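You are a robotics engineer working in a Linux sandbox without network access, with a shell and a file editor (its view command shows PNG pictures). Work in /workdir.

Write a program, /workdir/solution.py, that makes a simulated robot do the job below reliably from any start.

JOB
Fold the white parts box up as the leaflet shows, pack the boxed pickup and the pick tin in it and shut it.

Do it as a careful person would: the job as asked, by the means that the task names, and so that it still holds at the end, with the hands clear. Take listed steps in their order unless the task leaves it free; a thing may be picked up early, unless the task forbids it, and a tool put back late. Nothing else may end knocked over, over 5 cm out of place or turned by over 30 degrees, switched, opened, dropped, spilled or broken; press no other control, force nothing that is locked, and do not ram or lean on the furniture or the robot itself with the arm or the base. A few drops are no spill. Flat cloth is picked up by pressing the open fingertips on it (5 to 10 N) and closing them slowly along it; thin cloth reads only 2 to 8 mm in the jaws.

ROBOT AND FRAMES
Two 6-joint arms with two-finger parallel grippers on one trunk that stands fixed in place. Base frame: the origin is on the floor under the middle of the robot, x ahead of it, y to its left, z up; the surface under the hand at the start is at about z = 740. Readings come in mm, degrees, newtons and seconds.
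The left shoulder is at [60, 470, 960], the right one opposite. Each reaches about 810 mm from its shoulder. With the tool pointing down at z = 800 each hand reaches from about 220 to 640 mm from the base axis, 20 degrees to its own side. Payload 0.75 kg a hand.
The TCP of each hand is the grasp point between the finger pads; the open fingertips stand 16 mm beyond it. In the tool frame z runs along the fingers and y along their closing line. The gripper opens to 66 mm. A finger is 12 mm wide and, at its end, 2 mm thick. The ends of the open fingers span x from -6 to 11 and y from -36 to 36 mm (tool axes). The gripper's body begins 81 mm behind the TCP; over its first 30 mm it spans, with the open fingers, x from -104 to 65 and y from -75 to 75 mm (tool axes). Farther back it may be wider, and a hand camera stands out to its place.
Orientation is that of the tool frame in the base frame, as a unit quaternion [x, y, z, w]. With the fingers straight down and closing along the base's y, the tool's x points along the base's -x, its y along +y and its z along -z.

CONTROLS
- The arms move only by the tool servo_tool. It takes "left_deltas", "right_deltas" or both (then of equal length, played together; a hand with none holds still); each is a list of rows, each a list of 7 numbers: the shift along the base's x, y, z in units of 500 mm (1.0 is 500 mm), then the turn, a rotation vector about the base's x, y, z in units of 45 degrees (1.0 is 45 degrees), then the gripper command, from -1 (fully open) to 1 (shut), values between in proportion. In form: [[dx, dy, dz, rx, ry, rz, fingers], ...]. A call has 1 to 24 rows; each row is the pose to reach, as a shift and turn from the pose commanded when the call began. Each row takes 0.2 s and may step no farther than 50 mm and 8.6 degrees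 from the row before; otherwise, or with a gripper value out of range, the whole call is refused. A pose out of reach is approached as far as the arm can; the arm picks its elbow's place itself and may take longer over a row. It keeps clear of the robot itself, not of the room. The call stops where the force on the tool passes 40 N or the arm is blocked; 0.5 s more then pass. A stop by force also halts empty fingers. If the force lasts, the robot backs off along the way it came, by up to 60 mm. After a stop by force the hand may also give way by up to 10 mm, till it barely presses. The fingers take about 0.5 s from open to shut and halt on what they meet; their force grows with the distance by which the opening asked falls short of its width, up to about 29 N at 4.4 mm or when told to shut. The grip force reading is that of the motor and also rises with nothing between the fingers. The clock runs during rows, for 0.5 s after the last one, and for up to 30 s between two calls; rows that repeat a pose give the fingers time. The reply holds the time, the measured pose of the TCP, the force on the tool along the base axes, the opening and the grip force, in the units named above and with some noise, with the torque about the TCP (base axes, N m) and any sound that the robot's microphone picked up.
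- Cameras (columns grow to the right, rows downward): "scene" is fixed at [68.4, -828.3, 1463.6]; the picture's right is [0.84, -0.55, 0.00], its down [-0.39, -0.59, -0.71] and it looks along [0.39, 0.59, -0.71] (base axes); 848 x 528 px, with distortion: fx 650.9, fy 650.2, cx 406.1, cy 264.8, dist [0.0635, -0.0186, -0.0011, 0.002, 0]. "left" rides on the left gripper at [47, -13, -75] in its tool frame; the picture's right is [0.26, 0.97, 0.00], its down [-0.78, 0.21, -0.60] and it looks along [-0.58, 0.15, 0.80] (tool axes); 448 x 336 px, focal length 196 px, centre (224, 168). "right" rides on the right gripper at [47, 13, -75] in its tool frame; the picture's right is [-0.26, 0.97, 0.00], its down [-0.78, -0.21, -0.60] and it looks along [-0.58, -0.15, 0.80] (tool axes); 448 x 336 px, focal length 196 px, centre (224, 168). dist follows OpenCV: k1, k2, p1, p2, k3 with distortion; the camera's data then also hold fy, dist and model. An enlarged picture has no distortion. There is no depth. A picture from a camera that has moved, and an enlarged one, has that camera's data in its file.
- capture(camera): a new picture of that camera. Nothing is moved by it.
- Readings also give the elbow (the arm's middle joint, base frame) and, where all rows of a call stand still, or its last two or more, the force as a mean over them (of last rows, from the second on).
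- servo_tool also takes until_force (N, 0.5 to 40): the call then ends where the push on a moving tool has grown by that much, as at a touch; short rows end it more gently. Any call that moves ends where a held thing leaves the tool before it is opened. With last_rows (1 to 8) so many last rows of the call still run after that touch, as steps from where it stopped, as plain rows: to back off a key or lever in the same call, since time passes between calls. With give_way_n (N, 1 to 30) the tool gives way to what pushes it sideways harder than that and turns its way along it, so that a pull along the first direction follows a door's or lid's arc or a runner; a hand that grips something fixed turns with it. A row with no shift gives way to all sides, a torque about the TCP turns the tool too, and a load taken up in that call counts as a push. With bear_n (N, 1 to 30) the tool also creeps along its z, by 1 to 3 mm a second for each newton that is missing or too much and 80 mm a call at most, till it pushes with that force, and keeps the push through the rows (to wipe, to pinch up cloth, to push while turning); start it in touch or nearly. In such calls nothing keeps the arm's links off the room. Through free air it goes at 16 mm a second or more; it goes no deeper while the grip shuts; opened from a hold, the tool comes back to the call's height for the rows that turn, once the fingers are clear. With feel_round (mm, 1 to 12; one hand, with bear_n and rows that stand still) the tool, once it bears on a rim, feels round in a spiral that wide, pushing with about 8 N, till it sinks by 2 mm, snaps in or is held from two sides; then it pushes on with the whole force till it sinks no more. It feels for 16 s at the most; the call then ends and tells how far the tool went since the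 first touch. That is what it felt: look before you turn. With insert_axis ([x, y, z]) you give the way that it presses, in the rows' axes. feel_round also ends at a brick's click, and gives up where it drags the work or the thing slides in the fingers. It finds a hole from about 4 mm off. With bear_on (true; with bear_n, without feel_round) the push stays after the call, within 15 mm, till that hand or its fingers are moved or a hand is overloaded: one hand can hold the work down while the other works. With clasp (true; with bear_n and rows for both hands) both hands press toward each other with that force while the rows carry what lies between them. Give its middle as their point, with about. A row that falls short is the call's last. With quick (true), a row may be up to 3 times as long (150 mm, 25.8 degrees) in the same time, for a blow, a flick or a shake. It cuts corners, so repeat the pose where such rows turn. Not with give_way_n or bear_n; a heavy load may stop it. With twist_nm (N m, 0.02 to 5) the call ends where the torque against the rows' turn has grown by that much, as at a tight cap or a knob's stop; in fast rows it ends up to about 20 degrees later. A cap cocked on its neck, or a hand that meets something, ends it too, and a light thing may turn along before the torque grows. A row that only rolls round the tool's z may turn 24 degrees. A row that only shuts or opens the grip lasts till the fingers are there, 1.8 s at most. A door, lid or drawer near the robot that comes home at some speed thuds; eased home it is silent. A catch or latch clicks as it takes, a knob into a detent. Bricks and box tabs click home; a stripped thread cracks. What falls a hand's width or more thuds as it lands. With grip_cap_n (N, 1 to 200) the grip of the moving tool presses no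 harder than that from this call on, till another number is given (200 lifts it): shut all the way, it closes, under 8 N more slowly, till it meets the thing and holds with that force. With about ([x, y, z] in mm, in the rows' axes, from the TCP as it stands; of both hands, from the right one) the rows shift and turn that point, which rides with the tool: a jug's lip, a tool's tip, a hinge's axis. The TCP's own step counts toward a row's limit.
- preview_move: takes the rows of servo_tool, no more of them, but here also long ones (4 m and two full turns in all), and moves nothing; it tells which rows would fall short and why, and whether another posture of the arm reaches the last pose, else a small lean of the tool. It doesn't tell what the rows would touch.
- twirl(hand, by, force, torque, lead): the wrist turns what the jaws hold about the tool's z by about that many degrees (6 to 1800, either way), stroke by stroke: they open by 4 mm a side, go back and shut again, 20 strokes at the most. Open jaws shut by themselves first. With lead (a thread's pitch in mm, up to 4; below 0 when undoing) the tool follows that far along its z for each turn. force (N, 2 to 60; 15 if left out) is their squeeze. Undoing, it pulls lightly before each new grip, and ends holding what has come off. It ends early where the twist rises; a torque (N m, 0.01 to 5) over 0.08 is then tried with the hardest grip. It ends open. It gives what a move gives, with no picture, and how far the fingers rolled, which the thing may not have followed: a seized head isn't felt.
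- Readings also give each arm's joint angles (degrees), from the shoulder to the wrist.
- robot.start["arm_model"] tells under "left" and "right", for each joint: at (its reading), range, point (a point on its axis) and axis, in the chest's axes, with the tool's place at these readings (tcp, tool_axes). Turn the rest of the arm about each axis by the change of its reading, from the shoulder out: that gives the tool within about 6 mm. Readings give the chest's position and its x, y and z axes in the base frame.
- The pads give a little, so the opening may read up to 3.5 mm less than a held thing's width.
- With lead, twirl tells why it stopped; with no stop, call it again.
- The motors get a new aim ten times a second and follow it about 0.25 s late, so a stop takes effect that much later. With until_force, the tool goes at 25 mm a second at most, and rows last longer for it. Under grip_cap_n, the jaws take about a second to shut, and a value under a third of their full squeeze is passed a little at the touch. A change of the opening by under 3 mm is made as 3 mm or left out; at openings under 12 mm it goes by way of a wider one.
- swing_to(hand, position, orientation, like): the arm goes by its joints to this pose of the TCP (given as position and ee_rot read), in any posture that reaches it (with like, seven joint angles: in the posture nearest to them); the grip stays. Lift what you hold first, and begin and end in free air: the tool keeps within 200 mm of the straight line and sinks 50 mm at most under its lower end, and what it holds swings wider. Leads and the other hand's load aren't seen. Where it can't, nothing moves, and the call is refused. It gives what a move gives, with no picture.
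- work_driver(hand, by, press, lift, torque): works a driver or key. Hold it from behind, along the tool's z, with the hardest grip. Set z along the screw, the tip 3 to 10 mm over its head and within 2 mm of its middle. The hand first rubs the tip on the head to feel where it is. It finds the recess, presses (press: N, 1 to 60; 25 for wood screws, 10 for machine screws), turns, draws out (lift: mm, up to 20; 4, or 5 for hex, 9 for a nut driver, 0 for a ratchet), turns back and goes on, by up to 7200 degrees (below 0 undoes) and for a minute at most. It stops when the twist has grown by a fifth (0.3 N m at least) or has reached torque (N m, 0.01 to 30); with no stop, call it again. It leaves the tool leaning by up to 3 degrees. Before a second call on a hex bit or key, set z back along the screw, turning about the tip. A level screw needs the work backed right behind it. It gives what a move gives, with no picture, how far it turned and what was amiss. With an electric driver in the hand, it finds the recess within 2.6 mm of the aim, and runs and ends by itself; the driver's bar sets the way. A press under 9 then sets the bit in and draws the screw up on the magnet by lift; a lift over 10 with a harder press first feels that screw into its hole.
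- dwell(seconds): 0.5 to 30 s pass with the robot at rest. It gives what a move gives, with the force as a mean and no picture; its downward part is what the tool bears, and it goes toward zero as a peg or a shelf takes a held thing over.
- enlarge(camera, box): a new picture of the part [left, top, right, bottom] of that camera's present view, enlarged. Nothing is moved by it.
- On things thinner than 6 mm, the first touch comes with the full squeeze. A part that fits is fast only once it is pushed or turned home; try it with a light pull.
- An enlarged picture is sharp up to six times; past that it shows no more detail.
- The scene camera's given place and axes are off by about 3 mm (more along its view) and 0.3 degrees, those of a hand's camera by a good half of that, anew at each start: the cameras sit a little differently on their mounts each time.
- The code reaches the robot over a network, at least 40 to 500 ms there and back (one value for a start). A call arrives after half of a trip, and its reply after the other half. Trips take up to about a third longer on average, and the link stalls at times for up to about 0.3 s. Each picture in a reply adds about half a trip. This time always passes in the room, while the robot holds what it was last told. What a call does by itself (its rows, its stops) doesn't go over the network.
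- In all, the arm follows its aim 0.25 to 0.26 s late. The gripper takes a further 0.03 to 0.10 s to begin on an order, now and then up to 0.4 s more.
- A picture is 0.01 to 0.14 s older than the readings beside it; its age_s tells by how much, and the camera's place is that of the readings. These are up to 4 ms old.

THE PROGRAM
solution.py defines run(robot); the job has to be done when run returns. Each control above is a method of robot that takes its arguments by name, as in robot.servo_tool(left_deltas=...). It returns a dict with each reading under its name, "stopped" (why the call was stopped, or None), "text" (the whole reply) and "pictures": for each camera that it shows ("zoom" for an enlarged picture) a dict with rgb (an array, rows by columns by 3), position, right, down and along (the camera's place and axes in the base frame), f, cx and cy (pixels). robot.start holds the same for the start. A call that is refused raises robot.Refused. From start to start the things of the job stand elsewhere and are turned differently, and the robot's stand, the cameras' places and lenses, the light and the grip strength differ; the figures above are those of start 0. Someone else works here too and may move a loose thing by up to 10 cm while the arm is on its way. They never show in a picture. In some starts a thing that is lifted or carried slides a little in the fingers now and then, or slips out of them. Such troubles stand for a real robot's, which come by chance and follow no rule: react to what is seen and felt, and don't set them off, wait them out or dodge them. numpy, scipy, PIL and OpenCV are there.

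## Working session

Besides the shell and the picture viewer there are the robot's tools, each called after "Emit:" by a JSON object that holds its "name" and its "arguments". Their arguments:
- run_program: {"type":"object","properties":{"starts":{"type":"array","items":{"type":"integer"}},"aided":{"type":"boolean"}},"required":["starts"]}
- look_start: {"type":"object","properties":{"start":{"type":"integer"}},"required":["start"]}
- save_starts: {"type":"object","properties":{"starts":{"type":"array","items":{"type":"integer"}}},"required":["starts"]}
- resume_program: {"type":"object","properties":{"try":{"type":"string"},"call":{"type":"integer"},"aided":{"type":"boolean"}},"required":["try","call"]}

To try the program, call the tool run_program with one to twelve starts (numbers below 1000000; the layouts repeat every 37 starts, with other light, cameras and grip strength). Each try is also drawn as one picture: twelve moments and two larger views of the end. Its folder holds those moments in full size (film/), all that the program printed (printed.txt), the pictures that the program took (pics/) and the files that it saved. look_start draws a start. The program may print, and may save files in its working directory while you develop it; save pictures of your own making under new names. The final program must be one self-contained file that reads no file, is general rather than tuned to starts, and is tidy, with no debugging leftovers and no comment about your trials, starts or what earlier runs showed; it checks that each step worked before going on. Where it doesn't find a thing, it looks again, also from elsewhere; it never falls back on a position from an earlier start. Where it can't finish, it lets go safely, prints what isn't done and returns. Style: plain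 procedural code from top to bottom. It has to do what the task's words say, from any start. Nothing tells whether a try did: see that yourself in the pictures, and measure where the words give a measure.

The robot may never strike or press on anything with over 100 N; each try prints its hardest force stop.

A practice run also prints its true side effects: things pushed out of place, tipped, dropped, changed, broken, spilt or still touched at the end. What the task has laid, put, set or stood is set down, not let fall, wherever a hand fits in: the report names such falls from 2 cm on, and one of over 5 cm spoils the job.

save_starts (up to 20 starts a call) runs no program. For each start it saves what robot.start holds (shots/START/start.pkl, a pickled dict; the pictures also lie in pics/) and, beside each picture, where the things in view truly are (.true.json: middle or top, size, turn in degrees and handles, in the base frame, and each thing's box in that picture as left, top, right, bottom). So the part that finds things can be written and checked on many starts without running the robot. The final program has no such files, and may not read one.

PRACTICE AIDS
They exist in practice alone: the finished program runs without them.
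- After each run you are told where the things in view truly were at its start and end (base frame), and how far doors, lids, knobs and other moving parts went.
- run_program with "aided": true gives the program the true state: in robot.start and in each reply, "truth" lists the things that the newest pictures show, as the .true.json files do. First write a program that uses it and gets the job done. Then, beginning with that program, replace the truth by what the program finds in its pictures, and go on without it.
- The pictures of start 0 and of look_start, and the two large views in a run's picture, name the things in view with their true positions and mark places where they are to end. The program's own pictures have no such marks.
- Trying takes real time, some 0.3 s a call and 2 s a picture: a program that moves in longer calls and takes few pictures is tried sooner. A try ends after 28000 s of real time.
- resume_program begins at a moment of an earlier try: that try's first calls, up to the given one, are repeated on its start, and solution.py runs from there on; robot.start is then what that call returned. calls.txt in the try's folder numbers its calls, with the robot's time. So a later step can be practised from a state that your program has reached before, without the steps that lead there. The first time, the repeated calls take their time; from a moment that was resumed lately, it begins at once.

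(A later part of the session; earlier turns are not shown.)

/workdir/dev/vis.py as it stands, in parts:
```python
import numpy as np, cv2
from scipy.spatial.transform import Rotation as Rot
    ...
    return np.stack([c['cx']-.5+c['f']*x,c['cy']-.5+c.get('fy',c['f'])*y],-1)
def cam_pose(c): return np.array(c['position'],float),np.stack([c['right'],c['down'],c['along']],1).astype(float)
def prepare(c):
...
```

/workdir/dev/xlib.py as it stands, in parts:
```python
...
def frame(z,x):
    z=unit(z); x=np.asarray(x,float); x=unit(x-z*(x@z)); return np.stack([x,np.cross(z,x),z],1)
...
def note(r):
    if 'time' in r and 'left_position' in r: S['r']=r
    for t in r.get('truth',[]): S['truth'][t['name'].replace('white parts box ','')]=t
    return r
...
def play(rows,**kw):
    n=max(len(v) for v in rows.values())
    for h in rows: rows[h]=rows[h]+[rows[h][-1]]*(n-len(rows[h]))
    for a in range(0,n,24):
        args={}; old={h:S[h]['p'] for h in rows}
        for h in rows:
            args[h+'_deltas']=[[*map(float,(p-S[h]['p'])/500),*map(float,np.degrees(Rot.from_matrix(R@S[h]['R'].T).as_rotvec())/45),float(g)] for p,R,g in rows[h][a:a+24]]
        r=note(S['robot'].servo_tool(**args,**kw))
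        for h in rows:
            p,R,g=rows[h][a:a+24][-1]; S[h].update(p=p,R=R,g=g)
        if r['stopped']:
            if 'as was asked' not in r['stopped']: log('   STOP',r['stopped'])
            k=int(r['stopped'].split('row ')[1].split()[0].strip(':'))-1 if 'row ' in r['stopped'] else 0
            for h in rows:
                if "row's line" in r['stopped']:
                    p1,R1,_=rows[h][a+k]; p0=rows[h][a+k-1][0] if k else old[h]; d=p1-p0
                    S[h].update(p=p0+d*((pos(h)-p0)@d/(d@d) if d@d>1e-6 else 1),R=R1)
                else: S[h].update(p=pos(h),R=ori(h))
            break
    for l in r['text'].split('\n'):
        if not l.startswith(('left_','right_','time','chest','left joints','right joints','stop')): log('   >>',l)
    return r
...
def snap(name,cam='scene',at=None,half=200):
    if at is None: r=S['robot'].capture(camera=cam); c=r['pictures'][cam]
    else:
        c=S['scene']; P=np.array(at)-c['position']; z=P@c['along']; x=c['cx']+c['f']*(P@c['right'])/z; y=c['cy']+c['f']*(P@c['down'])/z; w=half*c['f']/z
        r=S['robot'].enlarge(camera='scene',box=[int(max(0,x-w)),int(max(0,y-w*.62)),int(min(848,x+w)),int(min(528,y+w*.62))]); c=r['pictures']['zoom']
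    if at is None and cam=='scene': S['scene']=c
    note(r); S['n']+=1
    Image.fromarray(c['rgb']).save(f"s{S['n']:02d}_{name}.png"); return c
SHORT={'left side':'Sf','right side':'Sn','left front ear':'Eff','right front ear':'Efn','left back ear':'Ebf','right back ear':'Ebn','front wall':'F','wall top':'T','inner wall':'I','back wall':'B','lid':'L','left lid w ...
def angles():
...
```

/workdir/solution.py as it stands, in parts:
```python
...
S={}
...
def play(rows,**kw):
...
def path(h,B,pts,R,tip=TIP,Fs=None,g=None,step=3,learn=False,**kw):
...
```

View /tmp/m0.png

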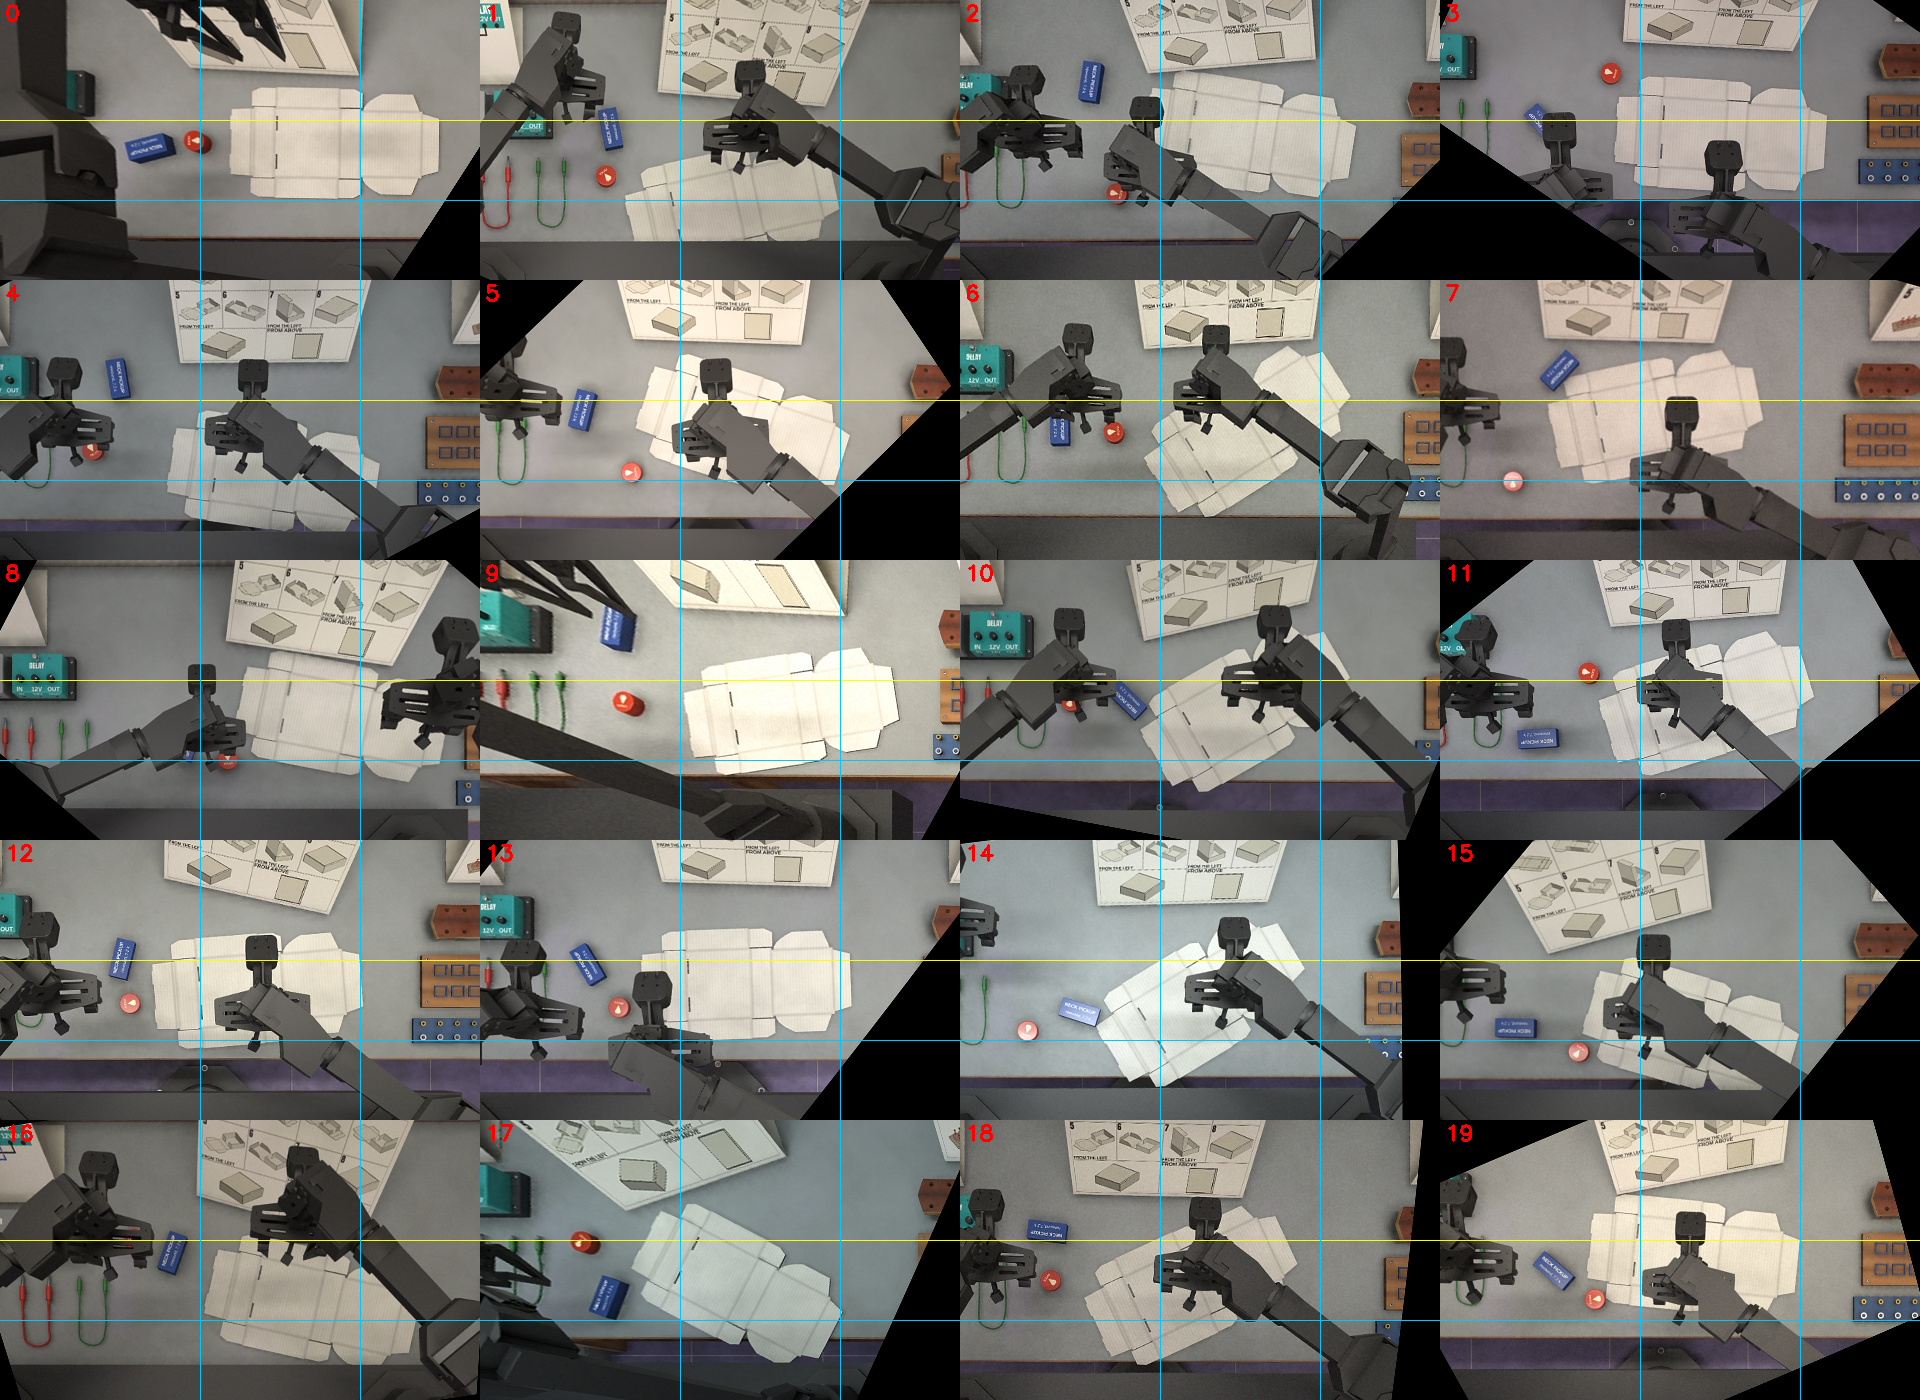

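```bash
cd /workdir; mkdir -p src; cat > src/a_base.py <<'EOF'
import cv2
import numpy as np

HANDS = ('left', 'right')
UP = np.array([0., 0., 1.])
BENCH = 740.
NOW = {}    # the robot, its last readings and what is known about the room


class Failed(Exception):
    """A step did not work and cannot be made good."""


def unit(v):
    v = np.asarray(v, float)
    return v / np.linalg.norm(v)


def turn(*degrees):
    """Rotation matrix of a rotation vector in degrees."""
    return cv2.Rodrigues(np.radians(np.array(degrees, float).ravel()))[0]


def turn_of(R):
    """Rotation vector of a rotation matrix, in degrees."""
    return Rotation.from_matrix(R).as_rotvec(degrees=True)


def sin(degrees):
    return np.sin(np.radians(degrees))


def cos(degrees):
    return np.cos(np.radians(degrees))


# ---------------------------------------------------------------- the arms' geometry

SHOULDER = {'left': np.array([60., 470, 960]), 'right': np.array([60., -470, 960])}
JOINT_LOW = np.array([-175., -104, 2, -175, -105, -175])
JOINT_HIGH = np.array([175., 70, 178, 175, 126, 175])
FLANGE = np.array([[0., 0, 1], [0, 1, 0], [-1, 0, 0]])
UPPER_ARM, FOREARM, HAND_LENGTH = np.array([60., 0, 300]), 300., 199.8


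def forward(hand, q):
    """TCP position and axes at joint angles q, then each joint's axis and a point on it."""
    waist = turn(0, 0, q[0])
    fore = waist @ turn(0, q[1] + q[2] - 90, 0)
    rolled = fore @ turn(q[3], 0, 0)
    palm = rolled @ turn(0, q[4], 0)
    shoulder = SHOULDER[hand]
    elbow = shoulder + waist @ turn(0, q[1], 0) @ UPPER_ARM
    wrist = elbow + FOREARM * fore[:, 0]
    axes = np.array([UP, waist[:, 1], waist[:, 1], fore[:, 0], rolled[:, 1], palm[:, 0]])
    points = np.array([shoulder, shoulder, elbow, wrist, wrist, wrist])
    return wrist + HAND_LENGTH * palm[:, 0], palm @ turn(q[5], 0, 0) @ FLANGE, axes, points


def inverse(hand, p, R):
    """Joint angles for a TCP pose, elbow up and wrist bent down; None if it is too far."""
    w = p - HAND_LENGTH * R[:, 2] - SHOULDER[hand]
    d, a = np.linalg.norm(w), np.linalg.norm(UPPER_ARM)
    if d >= a + FOREARM:
        return None
    rise = np.arcsin(w[2] / d)
    upper = rise + np.arccos((a * a + d * d - FOREARM ** 2) / (2 * a * d)) + np.arctan2(UPPER_ARM[0], UPPER_ARM[2])
    lower = rise - np.arccos((FOREARM ** 2 + d * d - a * a) / (2 * FOREARM * d))
    q = np.degrees([np.arctan2(w[1], w[0]), np.pi / 2 - upper, upper - lower])
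    M = (turn(0, 0, q[0]) @ turn(0, q[1] + q[2] - 90, 0)).T @ R @ FLANGE.T
    wrist = [np.arctan2(M[1, 0], -M[2, 0]), np.arccos(np.clip(M[0, 0], -1, 1)), np.arctan2(M[0, 1], M[0, 2])]
    return np.r_[q, np.degrees(wrist)]


def read_pose(reply, hand):
    return np.array(reply[hand + '_position'], float), Rotation.from_quat(reply[hand + '_ee_rot']).as_matrix()


# ---------------------------------------------------------------- the blank's geometry
# Box frame: origin on the bench under the floor's middle, u across the blank, v toward the
# front wall, z up. Panel: parent, point on the crease, its axis, outline, which edges are cut.

HALF_CARD = 1.5


def make_panels():
    panels = {'floor': (None, None, None, [(86.5, -81.6), (86.5, 81.6), (-86.5, 81.6), (-86.5, -81.6)], [])}
    for name, parent, v, half, cuts in (
            ('front', 'floor', 81.6, [(88, 81.6), (88, 132.5)], [0, 2]),
            ('top', 'front', 132.5, [(88, 132.5), (84, 139.5)], []),
            ('inner', 'top', 139.5, [(84, 139.5), (81, 189.3)], [0, 2]),
            ('back', 'floor', -81.6, [(87, -81.6), (87, -134)], [0, 2]),
            ('lid', 'back', -134, [(82.5, -134), (82.5, -287)], []),
            ('flap', 'lid', -287, [(77.7, -288.5), (66, -331.7)], [0, 1, 2])):
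        panels[name] = (parent, (0, v), (np.sign(v), 0), half + [(-a, b) for a, b in half[::-1]], cuts)
    for side, s in (('far', 1), ('near', -1)):
        wall = [(86.5, -79), (138.2, -79), (138.2, 79), (86.5, 79)]
        ear = [(136.3, 79), (136.3, 118.7), (126.7, 138.6), (90, 138.6), (90, 79)]
        wing = [(82.5, -139), (91, -142), (99, -148), (108, -157), (126.5, -188), (126.5, -265), (82.5, -281.5)]
        panels[side + ' side'] = ('floor', (s * 86.5, 0), (0, -s), [(s * u, v) for u, v in wall], [1])
        for end, e in (('front', 1), ('back', -1)):
            outline = [(s * u, e * v) for u, v in ear]
            panels[f'{side} {end} ear'] = (side + ' side', (0, e * 79), (e, 0), outline, [0, 1, 2, 3])
        panels[side + ' wing'] = ('lid', (s * 82.5, 0), (0, -s), [(s * u, v) for u, v in wing], range(6))
    return panels


PANELS = make_panels()
CREASES = list(PANELS)[1:]


def make_edge_points():
    """Points along the cut edges of the flat blank: panel, place, tangent, outward normal."""
    lines = [(name, poly[c], poly[(c + 1) % len(poly)], np.mean(poly, 0))
             for name, (_, _, _, poly, cuts) in PANELS.items() for c in cuts]
    for s in (1, -1):
        lines += [('floor', (s * 29.3, 73), (s * 66.3, 73), (0, 0)),
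                  ('floor', (s * 29.3, 77.7), (s * 66.3, 77.7), (0, 100)),
                  ('inner', (0, 189.3), (s * 30.3, 189.3), (0, 0)),
                  ('inner', (s * 30.3, 192.3), (s * 64.3, 192.3), (0, 0)),
                  ('inner', (s * 64.3, 189.3), (s * 81, 189.3), (0, 0))]
    points = []
    for name, a, b, inside in lines:
        a, b, inside = np.r_[a, 0.], np.r_[b, 0.], np.r_[inside, 0.]
        length, along = np.linalg.norm(b - a), unit(b - a)
        out = np.cross(along, UP) * np.sign(np.cross(along, UP) @ (a - inside))
        for d in np.linspace(2.5, length - 2.5, max(2, int(length / 4))):
            points.append((name, a + d * along, along, out))
    return [np.array(column) for column in zip(*points)]


EDGE_PANEL, EDGE_PLACE, EDGE_ALONG, EDGE_OUT = make_edge_points()


def panel_frames(angles):
    """For each panel, the rotation and shift that take its flat places to the box frame."""
    frames = {'floor': (np.eye(3), HALF_CARD * UP)}
    for name, angle in zip(CREASES, angles):
        parent, point, axis, _, _ = PANELS[name]
        R, point = turn(axis[0] * angle, axis[1] * angle, 0), np.r_[point, 0]
        above, shift = frames[parent]
        frames[name] = (above @ R, shift + above @ (point - R @ point))
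    return frames


EOF
sed -i 's/^import numpy as np$/import numpy as np\nfrom scipy.spatial.transform import Rotation/' src/a_base.py
cat > src/b_see.py <<'EOF'
# ---------------------------------------------------------------- seeing the blank
# One Kalman filter holds the blank's place, its creases, each arm's joint and camera errors and
# the scene camera's error. Pictures correct it through the blank's cut edges.

PLACE = np.arange(3)
FOLD = {name: 3 + i for i, name in enumerate(CREASES)}
ERRORS = {'left': np.arange(17, 29), 'right': np.arange(29, 41), 'scene': np.arange(41, 47)}
JITTER = np.arange(47, 53)
ARM_SPREAD = [1.2, .5, .5, 3, 3, 3] + [2] * 3 + [.2] * 3
MEAN = np.zeros(53)
COVARIANCE = np.diag(np.square([30, 30, 5] + [.05] * 14 + ARM_SPREAD * 2 + [4] * 3 + [.3] * 3 + [1] * 6))


def expect(index, value, spread):
    """Forget what was known about some of the filter's values."""
    index = np.atleast_1d(index)
    if value is not None:
        MEAN[index] = value
    COVARIANCE[index, :] = COVARIANCE[:, index] = 0
    COVARIANCE[index, index] = np.square(spread)


def angle(crease):
    return MEAN[FOLD[crease]]


def box_pose(x=MEAN):
    return np.array([x[0], x[1], BENCH]), turn(0, 0, x[2])


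def camera_axes(picture):
    return np.array(picture['position'], float), np.array([picture[k] for k in ('right', 'down', 'along')], float).T


def camera_pose(picture, x=MEAN):
    """True place and axes of a picture's camera, in the base frame."""
    camera = picture['camera']
    error = x[ERRORS[camera]]
    if camera == 'scene':
        eye, R = camera_axes(picture)
        return eye + error[:3], turn(error[3:]) @ R
    p, R = forward(camera, picture['joints'] + error[:6])[:2]
    place, axes = NOW['mount'][camera]
    return p + R @ (place + error[6:9]), R @ turn(error[9:]) @ axes


def pixels(picture, seen):
    """Pixels of points given in the camera's axes."""
    depth = np.maximum(seen[..., 2], 1e-3)
    x, y = seen[..., 0] / depth, seen[..., 1] / depth
    if picture.get('dist') is not None:
        k1, k2, p1, p2, k3 = picture['dist']
        r2 = np.minimum(x * x + y * y, 2)
        gain = 1 + r2 * (k1 + r2 * (k2 + r2 * k3))
        x, y = x * gain + 2 * p1 * x * y + p2 * (r2 + 2 * x * x), y * gain + p1 * (r2 + 2 * y * y) + 2 * p2 * x * y
    return np.stack([picture['cx'] - .5 + picture['f'] * x,
                     picture['cy'] - .5 + picture.get('fy', picture['f']) * y], -1)


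def project(picture, points):
    eye, R = camera_pose(picture)
    return pixels(picture, (points - eye) @ R)


def sample(image, xy):
    xy = np.asarray(xy, np.float32)
    rows = xy.reshape(-1, xy.shape[-2], 2)
    return cv2.remap(image, rows[..., 0], rows[..., 1], cv2.INTER_LINEAR).reshape(xy.shape[:-1] + image.shape[2:])


def prepare(picture, camera):
    """Add the joint readings, a grey image and a mask of what the dark robot leaves free."""
    picture = dict(picture, camera=camera)
    if camera != 'scene':
        (eye, R), (place, axes) = camera_axes(picture), NOW['mount'][camera]
        picture['joints'] = inverse(camera, eye - R @ axes.T @ place, R @ axes.T)
    rgb = np.asarray(picture['rgb'], np.float32)
    white = np.percentile(rgb.min(2), 95)
    picture['grey'] = cv2.GaussianBlur(rgb.min(2), (0, 0), .7) / white
    dark = cv2.morphologyEx(np.uint8(rgb.max(2) < .3 * white), cv2.MORPH_OPEN, np.ones((9, 9), np.uint8))
    picture['free'] = np.pad(1. - cv2.dilate(dark, np.ones((9, 9), np.uint8))[2:-2, 2:-2], 2).astype(np.float32)
    return picture


def photo(camera, middle=None, half=0):
    """A picture; of the scene camera, enlarged round a point if one is given."""
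    if middle is None:
        reply = NOW['robot'].capture(camera=camera)
        note(reply)  # DEV
        return prepare(reply['pictures'][camera], camera)
    corners = project(NOW['overview'], middle + half * np.array([(a, b, 0) for a in (-1, 1) for b in (-1, 1)]))
    centre, size = corners.mean(0), np.array(NOW['overview']['grey'].shape[::-1])
    extent = size * min(1, (np.ptp(corners, axis=0) / size).max())
    corner = np.clip(centre - extent / 2, 0, size - extent)
    reply = NOW['robot'].enlarge(camera='scene', box=[int(v) for v in np.r_[corner, corner + extent]])
    note(reply)  # DEV
    return prepare(reply['pictures']['zoom'], 'scene')


def view_of(picture, x):
    """The camera's place and axes in the box frame, and the panels' frames, by the values x."""
    (eye, R), (origin, axes) = camera_pose(picture, x), box_pose(x)
    return (eye - origin) @ axes + x[JITTER[:3]], turn(x[JITTER[3:]]) @ axes.T @ R, panel_frames(x[3:17])


def edge_points(eye, frames):
    """The edge points on the faces that look at the eye, with tangent, outward and face normal."""
    place, along, out, face = np.zeros((4,) + EDGE_PLACE.shape)
    for name, (R, shift) in frames.items():
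        own = EDGE_PANEL == name
        place[own], face[own] = EDGE_PLACE[own] @ R.T + shift, R[:, 2]
        along[own], out[own] = EDGE_ALONG[own] @ R.T, EDGE_OUT[own] @ R.T
    face *= np.sign(((eye - place) * face).sum(1))[:, None]
    return place + HALF_CARD * face, along, out, face


def hidden(points, eye, frames):
    """Which edge points lie behind another panel."""
    covered = np.zeros(len(points), bool)
    for name, (R, shift) in frames.items():
        a, e = (points - shift) @ R, (eye - shift) @ R
        part = a[:, 2] / (a[:, 2] - e[2] + 1e-9)
        crossing = a[:, :2] + part[:, None] * (e - a)[:, :2]
        poly = np.array(PANELS[name][3], float)
        normal = (np.roll(poly, -1, 0) - poly)[:, ::-1] * [1, -1]
        normal *= (np.sign(((poly - poly.mean(0)) * normal).sum(1)) / np.linalg.norm(normal, axis=1))[:, None]
        outside = (crossing @ normal.T - (poly * normal).sum(1)).max(1)
        covered |= (part > 0) & (part < 1) & (outside < 2.5) & (EDGE_PANEL != name)
    return covered


def edges_in_view(picture, x):
    """Numbers, pixels and outward image normals of the edge points that should show."""
    eye, R, frames = view_of(picture, x)
    place, along, out, face = edge_points(eye, frames)
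    seen = (place - eye) @ R
    at = pixels(picture, seen)
    normal = (pixels(picture, seen + along @ R) - at)[:, ::-1] * [1, -1]
    normal *= np.sign((normal * (pixels(picture, seen + out @ R) - at)).sum(1))[:, None]
    normal /= np.linalg.norm(normal, axis=1)[:, None] + 1e-9
    facing = ((eye - place) * face).sum(1) > .06 * np.linalg.norm(seen, axis=1)
    free = sample(picture['free'], np.clip(at, -9, 9999)[None])[0] > .99
    shown = np.nonzero((seen[:, 2] > 15) & facing & free & ~hidden(place, eye, frames))[0]
    return shown, at[shown], normal[shown]


def drops(picture, at, normal, offsets):
    """How much the grey falls outward at some offsets along each point's normal."""
    line = at[:, None] + np.asarray(offsets)[:, None] * normal[:, None]
    along = normal[:, None, ::-1] * [1, -1]
    inside, outside = [sum(sample(picture['grey'], line + s * normal[:, None] + k * along) for k in (-1, 0, 1)) / 3
                       for s in (-1, 1)]
    return (inside - outside) * (inside > .45) * (sample(picture['free'], line) > .99)


def match(picture, at, normal, reach):
    """Offset of the nearest clear edge along each normal, and whether there is one."""
    offsets = np.arange(-reach - .5, reach + .6, .5)
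    drop = drops(picture, at, normal, offsets)
    before, middle, after = drop[:, :-2], drop[:, 1:-1], drop[:, 2:]
    peak = (middle >= before) & (middle > after) & (middle > .045) & (before > 0) & (after > 0)
    score = peak * np.minimum(middle, .15) * np.exp(-.7 * (offsets[1:-1] / reach) ** 2)
    best = np.arange(len(at)), score.argmax(1)
    shift = .25 * (before - after)[best] / np.minimum((before - 2 * middle + after)[best], -1e-6)
    return offsets[1:-1][best[1]] + shift, score[best] > 0


def fit_edges(picture, start, reach):
    """Iterated Kalman update from the values start; gives values, covariance and what matched."""
    used = np.r_[PLACE, 3:17, ERRORS[picture['camera']], JITTER]
    prior = np.linalg.inv(COVARIANCE)
    x, covariance, shown, good = start.copy(), COVARIANCE, [], np.zeros(0, bool)
    for reach in [r for r in (18, 12, 8, 5, 3, 2, 2) if r <= reach]:
        shown, at, normal = edges_in_view(picture, x)
        if len(shown) < 10:
            return MEAN.copy(), COVARIANCE.copy(), shown, np.zeros(len(shown), bool)
        offset, found = match(picture, at, normal, reach)
        J = np.zeros((len(shown), len(x)))
        for i in used:
            eye, R, frames = view_of(picture, x + .05 * np.eye(len(x))[i])
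            J[:, i] = ((pixels(picture, (edge_points(eye, frames)[0][shown] - eye) @ R) - at) * normal).sum(1) / .05
        step, scale = np.zeros(len(x)), max(reach / 4, .5)
        for _ in range(8):
            weight = found / (1 + ((offset - J @ step) / scale) ** 2) ** 2 / (4 * scale ** 2)
            covariance = np.linalg.inv(prior + J.T @ (J * weight[:, None]))
            step = covariance @ (J.T @ (weight * offset) - prior @ (x - MEAN))
        x += step
        good = found & (np.abs(offset - J @ step) < 1.2)
    return x, covariance, shown, good


def look(picture, starts=None, reach=8, share=.6):
    """Correct the filter by a picture, from the best of some first guesses; False if none fits."""
    expect(JITTER, 0, [.4] * 3 + [.12] * 3 if picture['camera'] != 'scene' else [.3] * 3 + [.02] * 3)
    fits = [fit_edges(picture, np.r_[start[:JITTER[0]], np.zeros(6)], reach) for start in starts or [MEAN]]
    x, covariance, shown, good = max(fits, key=lambda fit: fit[3].sum())
    show_fit(picture, x, shown, good)  # DEV
    if good.sum() < max(30, share * len(shown)):
        return False
    MEAN[:], COVARIANCE[:] = x, covariance
    return True


def guesses(picture, changes, keep=2, width=3):
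    """The few of some changes of the filter's values that put most edge points near edges."""
    scores = []
    for change in changes:
        shown, at, normal = edges_in_view(picture, MEAN + change)
        near = drops(picture, at, normal, np.arange(-width, width + 1.)).max(1) if len(shown) else np.zeros(0)
        scores.append(np.minimum(near, .15).sum() - .03 * len(shown))
    return [MEAN + changes[i] for i in np.argsort(scores)[::-1][:keep]]


def grid(indices, *ranges):
    """Changes of some of the filter's values, in all combinations."""
    changes = np.zeros((np.prod([len(r) for r in ranges]), len(MEAN)))
    changes[:, indices] = np.stack(np.meshgrid(*ranges), -1).reshape(len(changes), -1)
    return changes


EOF
cat > src/c_move.py <<'EOF'
# ---------------------------------------------------------------- moving the soft arms
# Each joint is a spring with dry friction. A plan is a list of true joint angles, joint torques
# to bear on the work and openings; the command leads the plan by what spring and friction take.

STIFFNESS = np.radians([64, 240, 227, 20, 37, 10])     # N m a degree
FRICTION = np.array([.25, .85, .58, .3, .35, .3])      # degrees of lead that friction takes
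DOWN = turn(0, 180, 0)
FULL = 66.
NO_PUSH = np.zeros(3)
ARMS = {}


def joints(hand):
    """True joint angles by the last readings."""
    return inverse(hand, *read_pose(NOW['reply'], hand)) + MEAN[ERRORS[hand][:6]]


def opening(hand):
    return NOW['reply'][hand + '_gripper_width']


def tip_of(gap=0, finger=0):
    """Tool coordinates of the inner edge of one fingertip (+1 or -1), or of the middle (0)."""
    return np.array([2.5, finger * gap / 2, 16])


def tool_in_box(hand, tip):
    """Where a point of the tool is, and the tool's axes, in the box frame."""
    (p, R), (origin, axes) = forward(hand, joints(hand))[:2], box_pose()
    return (p + R @ tip - origin) @ axes, axes.T @ R


def adopt(hand):
    """Go on from where the arm is."""
    ARMS[hand].update(q=joints(hand), torque=np.zeros(6), way=np.zeros(6))


def solve(hand, point, R, tip):
    """Joint angles that put a point of the tool at a point of the box frame; None if there are none."""
    origin, axes = box_pose()
    q = inverse(hand, origin + axes @ (point - R @ tip), axes @ R)
    return q if q is not None and (q > JOINT_LOW).all() and (q < JOINT_HIGH).all() else None


def step_at(hand, point, R, tip, gap, push=NO_PUSH, twist=NO_PUSH):
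    """One step of a plan; push (N) and twist (N m) are what the tool puts on the work there."""
    q = solve(hand, np.asarray(point, float), R, tip)
    if q is None:
        raise Failed(f'the {hand} hand cannot reach its work')
    p, tool, joint_axes, points = forward(hand, q)
    axes = box_pose()[1]
    torque = np.cross(joint_axes, p + tool @ tip - points) @ (axes @ push) / 1000 + joint_axes @ (axes @ twist)
    return q, torque, gap


def line(hand, point, R, tip, gap, push=NO_PUSH, pace=10., after=None):
    """Plan a straight move of a point of the tool, at pace mm a row."""
    q, torque, _ = after[-1] if after else (ARMS[hand]['q'], ARMS[hand]['torque'], None)
    (p, R0), (origin, axes) = forward(hand, q)[:2], box_pose()
    start, R0 = (p + R0 @ tip - origin) @ axes, axes.T @ R0
    spin = turn_of(R @ R0.T)
    last = step_at(hand, point, R, tip, gap, np.asarray(push, float))
    count = int(np.ceil(max(1, np.linalg.norm(point - start) / pace, np.linalg.norm(spin) / 6,
                            np.abs((last[1] - torque) / STIFFNESS).max() / 1.5)))
    plan = list(after or [])
    for part in np.arange(1, count + 1) / count:
        q = step_at(hand, start + part * (point - start), turn(part * spin) @ R0, tip, gap)[0]
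        plan.append((q, torque + part * (last[1] - torque), gap))
    return plan


def rows_of(hand, plan):
    """Commanded poses and openings for a plan, with small enough steps, ending at rest."""
    arm, rows = ARMS[hand], []
    for q, torque, gap in plan:
        arm['way'] = np.clip(arm['way'] + (q - arm['q'] + (torque - arm['torque']) / STIFFNESS) / .15, -1, 1)
        aim = q - MEAN[ERRORS[hand][:6]] - arm['sag'] + torque / STIFFNESS
        rows.append((*forward(hand, aim + FRICTION * arm['way'])[:2], gap))
        arm.update(q=q, torque=torque, gap=gap)
    return rows + [rows[-1]]


def run(plans, **limits):
    """Play the hands' plans together; False if the robot stopped them."""
    rows = {hand: rows_of(hand, plan) for hand, plan in plans.items()}
    count = max(map(len, rows.values()))
    for first in range(0, count, 24):
        deltas = {}
        for hand, own in rows.items():
            p0, R0 = ARMS[hand]['command']
            part = (own + own[-1:] * count)[first:min(first + 24, count)]
            deltas[hand + '_deltas'] = [[*map(float, (p - p0) / 500), *map(float, turn_of(R @ R0.T) / 45),
                                         float(1 - 2 * gap / FULL)] for p, R, gap in part]
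            ARMS[hand]['command'] = part[-1][:2]
        NOW['reply'] = NOW['robot'].servo_tool(**deltas, **limits)
        note(NOW['reply'])  # DEV
        if NOW['reply']['stopped']:
            for hand in rows:
                ARMS[hand]['command'] = read_pose(NOW['reply'], hand)
                adopt(hand)
            return False
    return True


def learn_sag(hand):
    """In free air, put the miss of the last move down to the arm's sag."""
    arm = ARMS[hand]
    miss = joints(hand) - arm['q']
    arm['sag'] += miss
    arm['q'] = arm['q'] + miss


def start_up(robot):
    NOW.update(robot=robot, reply=robot.start, mount={})
    for hand in HANDS:
        (p, R), (eye, axes) = read_pose(robot.start, hand), camera_axes(robot.start['pictures'][hand])
        NOW['mount'][hand] = ((eye - p) @ R, R.T @ axes)
        ARMS[hand] = dict(command=(p, R), sag=np.zeros(6), gap=opening(hand))
        adopt(hand)
    NOW['overview'] = prepare(robot.start['pictures']['scene'], 'scene')


EOF
cat > src/dev.py <<'EOF'
import pickle, time
from PIL import Image
np.set_printoptions(precision=1,suppress=True,linewidth=220)
DEV=dict(truth={},n=0,fresh=set())
def log(*a):
    with open('log.txt','a') as f: print(*a,file=f)
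TRUE={'left side':'far side','right side':'near side','left front ear':'far front ear','right front ear':'near front ear','left back ear':'far back ear','right back ear':'near back ear','front wall':'front','wall top':'top','inner wall':'inner','back wall':'back','lid':'lid','left lid wing':'far wing','right lid wing':'near wing','lid flap':'flap'}
SHORT=dict(zip(TRUE.values(),'Sf Sn Eff Efn Ebf Ebn F T I B L Wf Wn P'.split()))
def note(r):
    DEV['calls']=DEV.get('calls',0)+1
    if 'truth' in r: DEV['fresh']=set()
    for t in r.get('truth',[]):
        k=t['name'].replace('white parts box ',''); k=TRUE.get(k,k); DEV['truth'][k]=t; DEV['fresh'].add(k)
    if r.get('stopped'): log('   STOP',r['stopped'][:200])
    if 'left_position' in r:
        for l in r['text'].split('\n'):
            if l.strip() and not l.startswith(('left_','right_','time','chest','left joints','right joints','stop','truth')): log('   >>',l[:250])
def truth():
    T=DEV['truth']
    if 'white parts box' not in T: return ''
    b=T['white parts box']
    return ' '.join(f"{v}={T[k]['now']:.0f}" for k,v in SHORT.items() if k in DEV['fresh'] and abs(T[k]['now'])>0.5)+(f" box={b['centre'][0]:.0f},{b['centre'][1]:.0f},{b['centre'][2]:.0f},{(b['yaw']%360)-180:.0f} t{b['tilt']}" if 'white parts box' in DEV['fresh'] else '')
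def belief():
    sd=np.sqrt(np.diag(COVARIANCE))
    return ' '.join(f"{v}={angle(k):.0f}"+(f"~{sd[FOLD[k]]:.0f}" if sd[FOLD[k]]>1.5 else '') for k,v in SHORT.items() if abs(angle(k))>1)+f" box={MEAN[0]:.1f},{MEAN[1]:.1f},{MEAN[2]:.1f}"
def rep(tag,hand,tip=None):
    tip=tip_of() if tip is None else tip
    p,R=tool_in_box(hand,tip); o,ax=box_pose(); p0,R0=forward(hand,ARMS[hand]['q'])[:2]; r=NOW['reply']
    log(f"{tag} {hand[0]} #{DEV.get('calls')} tip={p} miss={p-(p0+R0@tip-o)@ax} rot={turn_of(R@R0.T@ax)} F={np.array(r[hand+'_wrist_force'])@ax} w={opening(hand)}/{r[hand+'_grip_force']} |",truth())
def keep(name,im):
    DEV['n']+=1; Image.fromarray(im).save(f"s{DEV['n']:03d}_{name}.png")
def show_fit(c,x,shown,good):
    k=2 if c['rgb'].shape[1]<500 else 1; im=cv2.resize(np.ascontiguousarray(c['rgb']),None,fx=k,fy=k,interpolation=cv2.INTER_CUBIC)
    if len(shown):
        eye,R,fr=view_of(c,x); at=pixels(c,(edge_points(eye,fr)[0][shown]-eye)@R)
        for p,g in zip(at,good): cv2.circle(im,tuple(int(v) for v in np.round((p+.5)*k-.5)),1,(0,255,0) if g else (255,0,0),-1)
    keep(c['camera'],im); old=MEAN.copy(); MEAN[:]=x
    log(f"  look{DEV['n']} {c['camera'][0]} {good.sum()}/{len(shown)} {belief()} || {truth()}"); MEAN[:]=old
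    pickle.dump((dict((k,v) for k,v in c.items() if k not in('grey','free')),old,COVARIANCE.copy(),NOW['mount'],dict(DEV['truth'])),open(f"p{DEV['n']:03d}.pkl",'wb'))
def snap(name,at=(0,0,0),half=150):
    o,ax=box_pose(); c=photo('scene',o+ax@np.array(at,float),half); keep(name,c['rgb']); return c
def from_truth():
    note(NOW['robot'].start); DEV['calls']=0; b=DEV['truth']['white parts box']; MEAN[:3]=b['centre'][0],b['centre'][1],b['yaw']%360-180
EOF
grep -ho '"foot_top_z": \[7[0-9.]*, 743[0-9.]*\]' shots/*/pics/*scene.true.json | sort | uniq -c; python3 - <<'EOF'
import pickle,numpy as np
for s in (0,3,4,12,16):
    st=pickle.load(open(f'/workdir/shots/{s}/start.pkl','rb')); print(s,st['left_position'],st['left_ee_rot'],st['right_position'],st['right_ee_rot'],st['chest position'],st['pictures']['left']['position'],st['pictures']['left']['right'])
EOF
```

```text
     20 "foot_top_z": [740.0, 743.0]
0 [352.9, 7.7, 1003.8] [0.003, 1.0, 0.006, -0.005] [430.7, -409.4, 1033.7] [-0.001, 1.0, 0.0, -0.007] [0.2, 0.0, 960.1] [ 307.    -4.6 1079.5] [-0.2511  0.9678  0.0137]
3 [315.2, 159.3, 1048.6] [0.001, 1.0, 0.006, -0.005] [275.9, -84.1, 1045.9] [-0.002, 1.0, -0.007, -0.003] [-0.0, 0.0, 960.0] [ 269.6  144.2 1124.6] [-0.2544  0.967   0.0142]
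4 [358.0, 215.0, 972.0] [0.002, 1.0, 0.005, -0.005] [337.4, -102.4, 1010.1] [-0.003, 1.0, -0.007, -0.005] [-0.1, 0.2, 960.0] [ 311.7  203.7 1047.9] [-0.253   0.9674  0.0128]
12 [356.8, 215.9, 1054.9] [0.002, 1.0, 0.004, -0.006] [331.2, -119.0, 1030.3] [-0.002, 1.0, -0.005, -0.005] [-0.2, -0.1, 959.9] [ 309.8  203.9 1130.7] [-0.2514  0.9677  0.0124]
16 [335.9, 108.0, 1044.3] [0.002, 1.0, 0.006, -0.005] [371.3, -190.5, 1003.2] [-0.002, 1.0, -0.006, -0.005] [-0.0, -0.0, 959.9] [ 287.5   95.4 1119.7] [-0.253   0.9673  0.0147]
```

```bash
cd /workdir; python3 - <<'EOF'
s=open('src/c_move.py').read()
s=s.replace("""    arm, rows = ARMS[hand], []
    for q, torque, gap in plan:""","""    arm, rows = ARMS[hand], []
    p0, R0 = arm['command']
    for q, torque, gap in plan:""")
s=s.replace("""        rows.append((*forward(hand, aim + FRICTION * arm['way'])[:2], gap))
""","""        p, R = forward(hand, aim + FRICTION * arm['way'])[:2]
        spin = turn_of(R @ R0.T)
        count = int(max(np.linalg.norm(p - p0) / 49, np.linalg.norm(spin) / 8.5)) + 1
        rows += [(p0 + part * (p - p0), turn(part * spin) @ R0, gap) for part in np.arange(1, count + 1) / count]
        p0, R0 = p, R
""")
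s=s.replace("""        ARMS[hand] = dict(command=(p, R), sag=np.zeros(6), gap=opening(hand))
""","""        ARMS[hand] = dict(command=forward(hand, inverse(hand, p, R) - SAG)[:2], sag=SAG.copy(), gap=opening(hand))
""")
s=s.replace("DOWN = turn(0, 180, 0)","SAG = np.array([0, .6, .25, 0, 0, 0])                  # degrees that the joints hang back at rest\nDOWN = turn(0, 180, 0)")
s=s.replace("def rows_of(hand, plan):",'''def arc(hand, goal, gap, after=None):
    """Plan a move by the joints through free air."""
    q = after[-1][0] if after else ARMS[hand]['q']
    count = int(np.ceil(max(1, np.abs((goal - q) / [4, 4, 5, 7, 7, 7]).max())))
    return list(after or []) + [(q + part * (goal - q), np.zeros(6), gap) for part in np.arange(1, count + 1) / count]


def rows_of(hand, plan):''')
open('src/c_move.py','w').write(s)
EOF
cat > src/t_exp.py <<'EOF'
PARK={'left':np.array([300.,400,950]),'right':np.array([300.,-450,950])}
def park(*hands):
    plans={}
    for h in hands:
        p,R=tool_in_box(h,tip_of()); plan=line(h,p+UP*max(0,110-p[2]),R,tip_of(),ARMS[h]['gap'],pace=25) if p[2]<100 else None
        plans[h]=arc(h,inverse(h,PARK[h],DOWN),FULL,plan)
    run(plans)
def fly(h,point,R,tip,gap,height=100):
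    p,R0=tool_in_box(h,tip); plan=line(h,p+UP*(height-p[2]),R0,tip,ARMS[h]['gap'],pace=25) if p[2]<height-10 else None
    point=np.array(point,float); top=point+UP*max(0,height-point[2])
    plan=arc(h,step_at(h,top,R,tip,gap)[0],gap,plan); run({h:line(h,point,R,tip,gap,pace=20,after=plan)}); learn_sag(h)
def toward(h,point,lean):
    o,ax=box_pose(); d=unit(((SHOULDER[h]-o)@ax-point)*[1,1,0]); return turn(lean*np.cross(UP,d))
def calibrate(h):
    s=1 if h=='left' else -1
    for i,(u,v,z,yaw,lean,side) in enumerate([(-50,s*90,170,0,10,0),(-50,s*70,70,s*60,0,0),(-40,s*70,70,-s*60,10,0),(0,s*50,70,0,35,0),(-50,s*90,70,0,10,20)]):
        p=np.array([u,v,z],float); R=turn(0,side,0)@toward(h,p,lean)@turn(0,0,yaw)@DOWN
        fly(h,p,R,tip_of(),FULL,70); c=photo(h)
        starts=guesses(c,grid(ERRORS[h][3:6],np.arange(-6,7,2),np.arange(-6,7,2),[-4,0,4]),3,5) if i==0 else None
        if not look(c,starts,12): log('calib look failed')
    log(h,MEAN[ERRORS[h]].round(2).tolist(),np.sqrt(np.diag(COVARIANCE))[ERRORS[h]].round(2).tolist(),'sag',ARMS[h]['sag'].round(2).tolist())
def overview():
    o,ax=box_pose(); return photo('scene',o+ax@[0,-70,0],290)
def pinch(h,crease,hinge,out,width,finger,roll,lean=0,d=6,N=20,S=12,show=False):
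    out=np.array([*out,0.]); axis=np.cross(out,UP); a=angle(crease); w=d+width*cos(a)+1.5*sin(a); gap=min(FULL,w+5)
    y=-finger*out; R0=turn(lean*out)@np.stack([np.cross(y,-UP),y,-UP],1); corner=np.array([6.*np.sign(-R0[2,0])*(abs(lean)>3),0,0])
    at=np.array([*hinge,3.])-d*out; tilt=-np.degrees(2.3/w); R=turn(tilt*axis)@R0; tip=tip_of(gap,finger)+corner
    fly(h,at+14*UP,R,tip,gap); rep('hover',h,tip)
    run({h:line(h,at+5*UP,R,tip,gap,pace=4)}); rep('low',h,tip); learn_sag(h)
    run({h:line(h,at,R,tip,gap,push=-N*UP,after=line(h,at,R,tip,gap,pace=3))}); rep('press',h,tip); rep('  outer',h,tip_of(gap,-finger)+corner)
    tip=tip_of(w,finger)+corner
    run({h:line(h,at,R,tip,0,push=-N*UP)},grip_cap_n=S); rep('grip',h,tip_of(opening(h),finger)+corner)
    if show: snap('grip',at,80)
    R=turn(roll*axis)@R0
    run({h:line(h,at,R,tip,0,push=-N*UP)}); rep('rolled',h,tip_of(opening(h),finger)+corner)
    if show: snap('rolled',at,120); rep('  later',h,tip_of(opening(h),finger)+corner)
    R=turn((roll-15)*axis)@R0
    run({h:line(h,at,R,tip,0,push=-4*UP)}); gap=min(FULL,w+14); tip=tip_of(gap,finger)+corner
    plan=line(h,at+2*UP,R,tip,gap); plan+=plan[-1:]
    run({h:line(h,at-70*R[:,2],R,tip,gap,after=plan,pace=15)},grip_cap_n=200); rep('off',h,tip)
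    expect(FOLD[crease],a+max(0,roll-17),15); expect(PLACE,None,[2,2,.7])
    c=photo(h); look(c,guesses(c,grid([FOLD[crease]],np.arange(0,110,3)-angle(crease))),8)
def run_(robot):
    start_up(robot); from_truth(); park(*HANDS)
    look(overview(),None,12); calibrate('right')
    for i in range(3):
        a=angle('near side'); pinch('right','near side',(-86.5,-20),(-1,0),51.7,-1,min(45,105-a),show=True)
    park('right'); look(overview())
EOF
cat > dev/mk.sh <<'EOF'
cd /workdir
cat src/a_*.py src/b_*.py src/c_*.py $(ls src/[d-s]_*.py 2>/dev/null) src/dev.py ${1:-src/t_exp.py} | sed 's/\brun(/play(/g; s/^def run_(/def run(/' > solution.py
python3 -c "import ast;ast.parse(open('solution.py').read())"
EOF
sed -i 's/\brun(/play(/g' src/c_move.py src/t_exp.py; sed -i 's/def run_(/def run(/' src/t_exp.py
cat > dev/mk.sh <<'EOF'
cd /workdir
cat src/[a-s]_*.py src/dev.py ${1:-src/t_exp.py} > solution.py
python3 -c "import ast;ast.parse(open('solution.py').read())"
EOF
sh dev/mk.sh; python3 - <<'EOF'
import sys; sys.path.insert(0,'/workdir')
import solution as S, numpy as np
S.MEAN[:3]=425,-79,5
for finger in (1,-1):
  for out,hinge in (((-1,0),(-86.5,-20)),):
    out=np.array([*out,0.]); y=-finger*out; R0=np.stack([np.cross(y,-S.UP),y,-S.UP],1)
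    for roll in (0,20,45): print(finger,roll,R0[:,0],S.solve('right',np.array([*hinge,3.]),S.turn(roll*np.cross(out,S.UP))@R0,S.tip_of(58,finger)))
EOF
```

```text
1 0 [ 0.  1. -0.] [ 54.9  35.7  98.7   0.   45.6 139.9]
1 20 [ 0.  1. -0.] [ 48.1  43.6  83.3  14.5  68.6 126. ]
1 45 [ 0.  1. -0.] [ 42.1  60.4  57.5  25.6  99.7 122.8]
-1 0 [ 0. -1.  0.] [ 55.3  36.2  97.6   0.   46.2 -39.7]
-1 20 [ 0. -1.  0.] [ 48.6  44.2  82.2  14.6  69.1 -53.5]
-1 45 [ 0. -1.  0.] [ 42.5  61.1  56.   25.9 100.2 -56.6]
```

Emit:
{"name": "run_program", "arguments": {"starts": [12], "aided": true}}

```text
start 12: the program ran to its end; ended at 80 s after 45 calls; force stops 1, the hardest at 40 N; side effects: none; picture: runs/012_start12/film.png
truly, at the start (base frame, mm): white parts box middle [425.0, -79.0, 741.0], turned -175.0 degrees; boxed pickup middle [501.0, 188.0, 750.0], turned -14.0 degrees; white parts box inside top [425.0, -81.0, 743.0], turned -175.0 degrees; pick tin middle [392.0, 169.0, 749.0], turned -171.0 degrees; white parts box right side middle [313.0, -88.0, 741.0], turned to -0.0 degrees (shut 90.0, open 0.0); white parts box right back ear middle [321.0, -194.0, 741.0], turned to 0.0 degrees (shut 90.0, open 0.0); white parts box back wall middle [433.0, -186.0, 741.0], turned to -0.0 degrees (shut 90.0, open 0.0); white parts box right front ear middle [304.0, 20.0, 741.0], turned to -0.0 degrees (shut 90.0, open 0.0); white parts box front wall middle [416.0, 28.0, 741.0], turned to -0.0 degrees (shut 90.0, open 0.0); white parts box right lid wing middle [340.0, -299.0, 741.0], turned to 0.0 degrees (shut 90.0, open 0.0); white parts box inner wall middle [412.0, 85.0, 741.0], turned to -0.0 degrees (shut 90.0, open 0.0); white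 parts box wall top middle [414.0, 57.0, 741.0], turned to -0.0 degrees (shut 90.0, open 0.0); white parts box lid middle [441.0, -287.0, 741.0], turned to 0.0 degrees (shut 90.0, open 0.0); white parts box left side middle [536.0, -70.0, 741.0], turned to 0.0 degrees (shut 90.0, open 0.0); white parts box left back ear middle [545.0, -176.0, 741.0], turned to 0.0 degrees (shut 90.0, open 0.0); green power lead middle [390.0, 421.0, 743.0]
truly, at the end (base frame, mm): white parts box middle [419.0, -71.0, 741.0], turned -176.0 degrees; boxed pickup middle [501.0, 188.0, 750.0], turned -14.0 degrees; white parts box inside top [419.0, -72.0, 743.0], turned -176.0 degrees; pick tin middle [392.0, 169.0, 749.0], turned -171.0 degrees; green power lead middle [390.0, 421.0, 743.0]; bush nut middle [341.0, -555.0, 753.0], turned -90.0 degrees; bush nut middle [341.0, -597.0, 753.0], turned -90.0 degrees; white parts box right lid wing middle [333.0, -290.0, 742.0], turned to 0.0 degrees (shut 90.0, open 0.0); white parts box lid flap middle [441.0, -377.0, 741.0], turned to 0.0 degrees (shut 90.0, open 0.0); green power plug middle [483.0, 388.0, 745.0], turned -90.0 degrees; green power plug middle [483.0, 452.0, 745.0], turned -90.0 degrees; bush nut middle [341.0, -639.0, 753.0], turned -90.0 degrees; red jack plug middle [473.0, 527.0, 747.0], turned -90.0 degrees; white parts box lid middle [434.0, -279.0, 742.0], turned to -0.0 degrees (shut 90.0, open 0.0); peg board middle [324.0, -660.0, 749.0], turned -90.0 degrees; white parts box right back ear middle [331.0, -184.0, 765.0], turned to 0.1 degrees (shut 90.0, open 0.0)
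truly, parts that move: white parts box right side turns from 90 (shut) to 0 (open) degrees: -0 at the start, -0 to 130.7 on the way, 68.9 at the end; white parts box right back ear turns from 90 (shut) to 0 (open) degrees: 0 at the start, 0 to 0.1 on the way, 0.1 at the end; white parts box back wall turns from 90 (shut) to 0 (open) degrees: -0 at the start, -0 to 0.2 on the way, 0 at the end; white parts box right front ear turns from 90 (shut) to 0 (open) degrees: -0 at the start, -0 to -0 on the way, -0 at the end; white parts box front wall turns from 90 (shut) to 0 (open) degrees: -0 at the start, -0 to 0.2 on the way, 0.2 at the end; white parts box right lid wing turns from 90 (shut) to 0 (open) degrees: 0 at the start, 0 to 0 on the way, 0 at the end; white parts box inner wall turns from 90 (shut) to 0 (open) degrees: -0 at the start, -0 to 0.1 on the way, 0.1 at the end; white parts box wall top turns from 90 (shut) to 0 (open) degrees: -0 at the start, -0 to -0 on the way, 0 at the end
```

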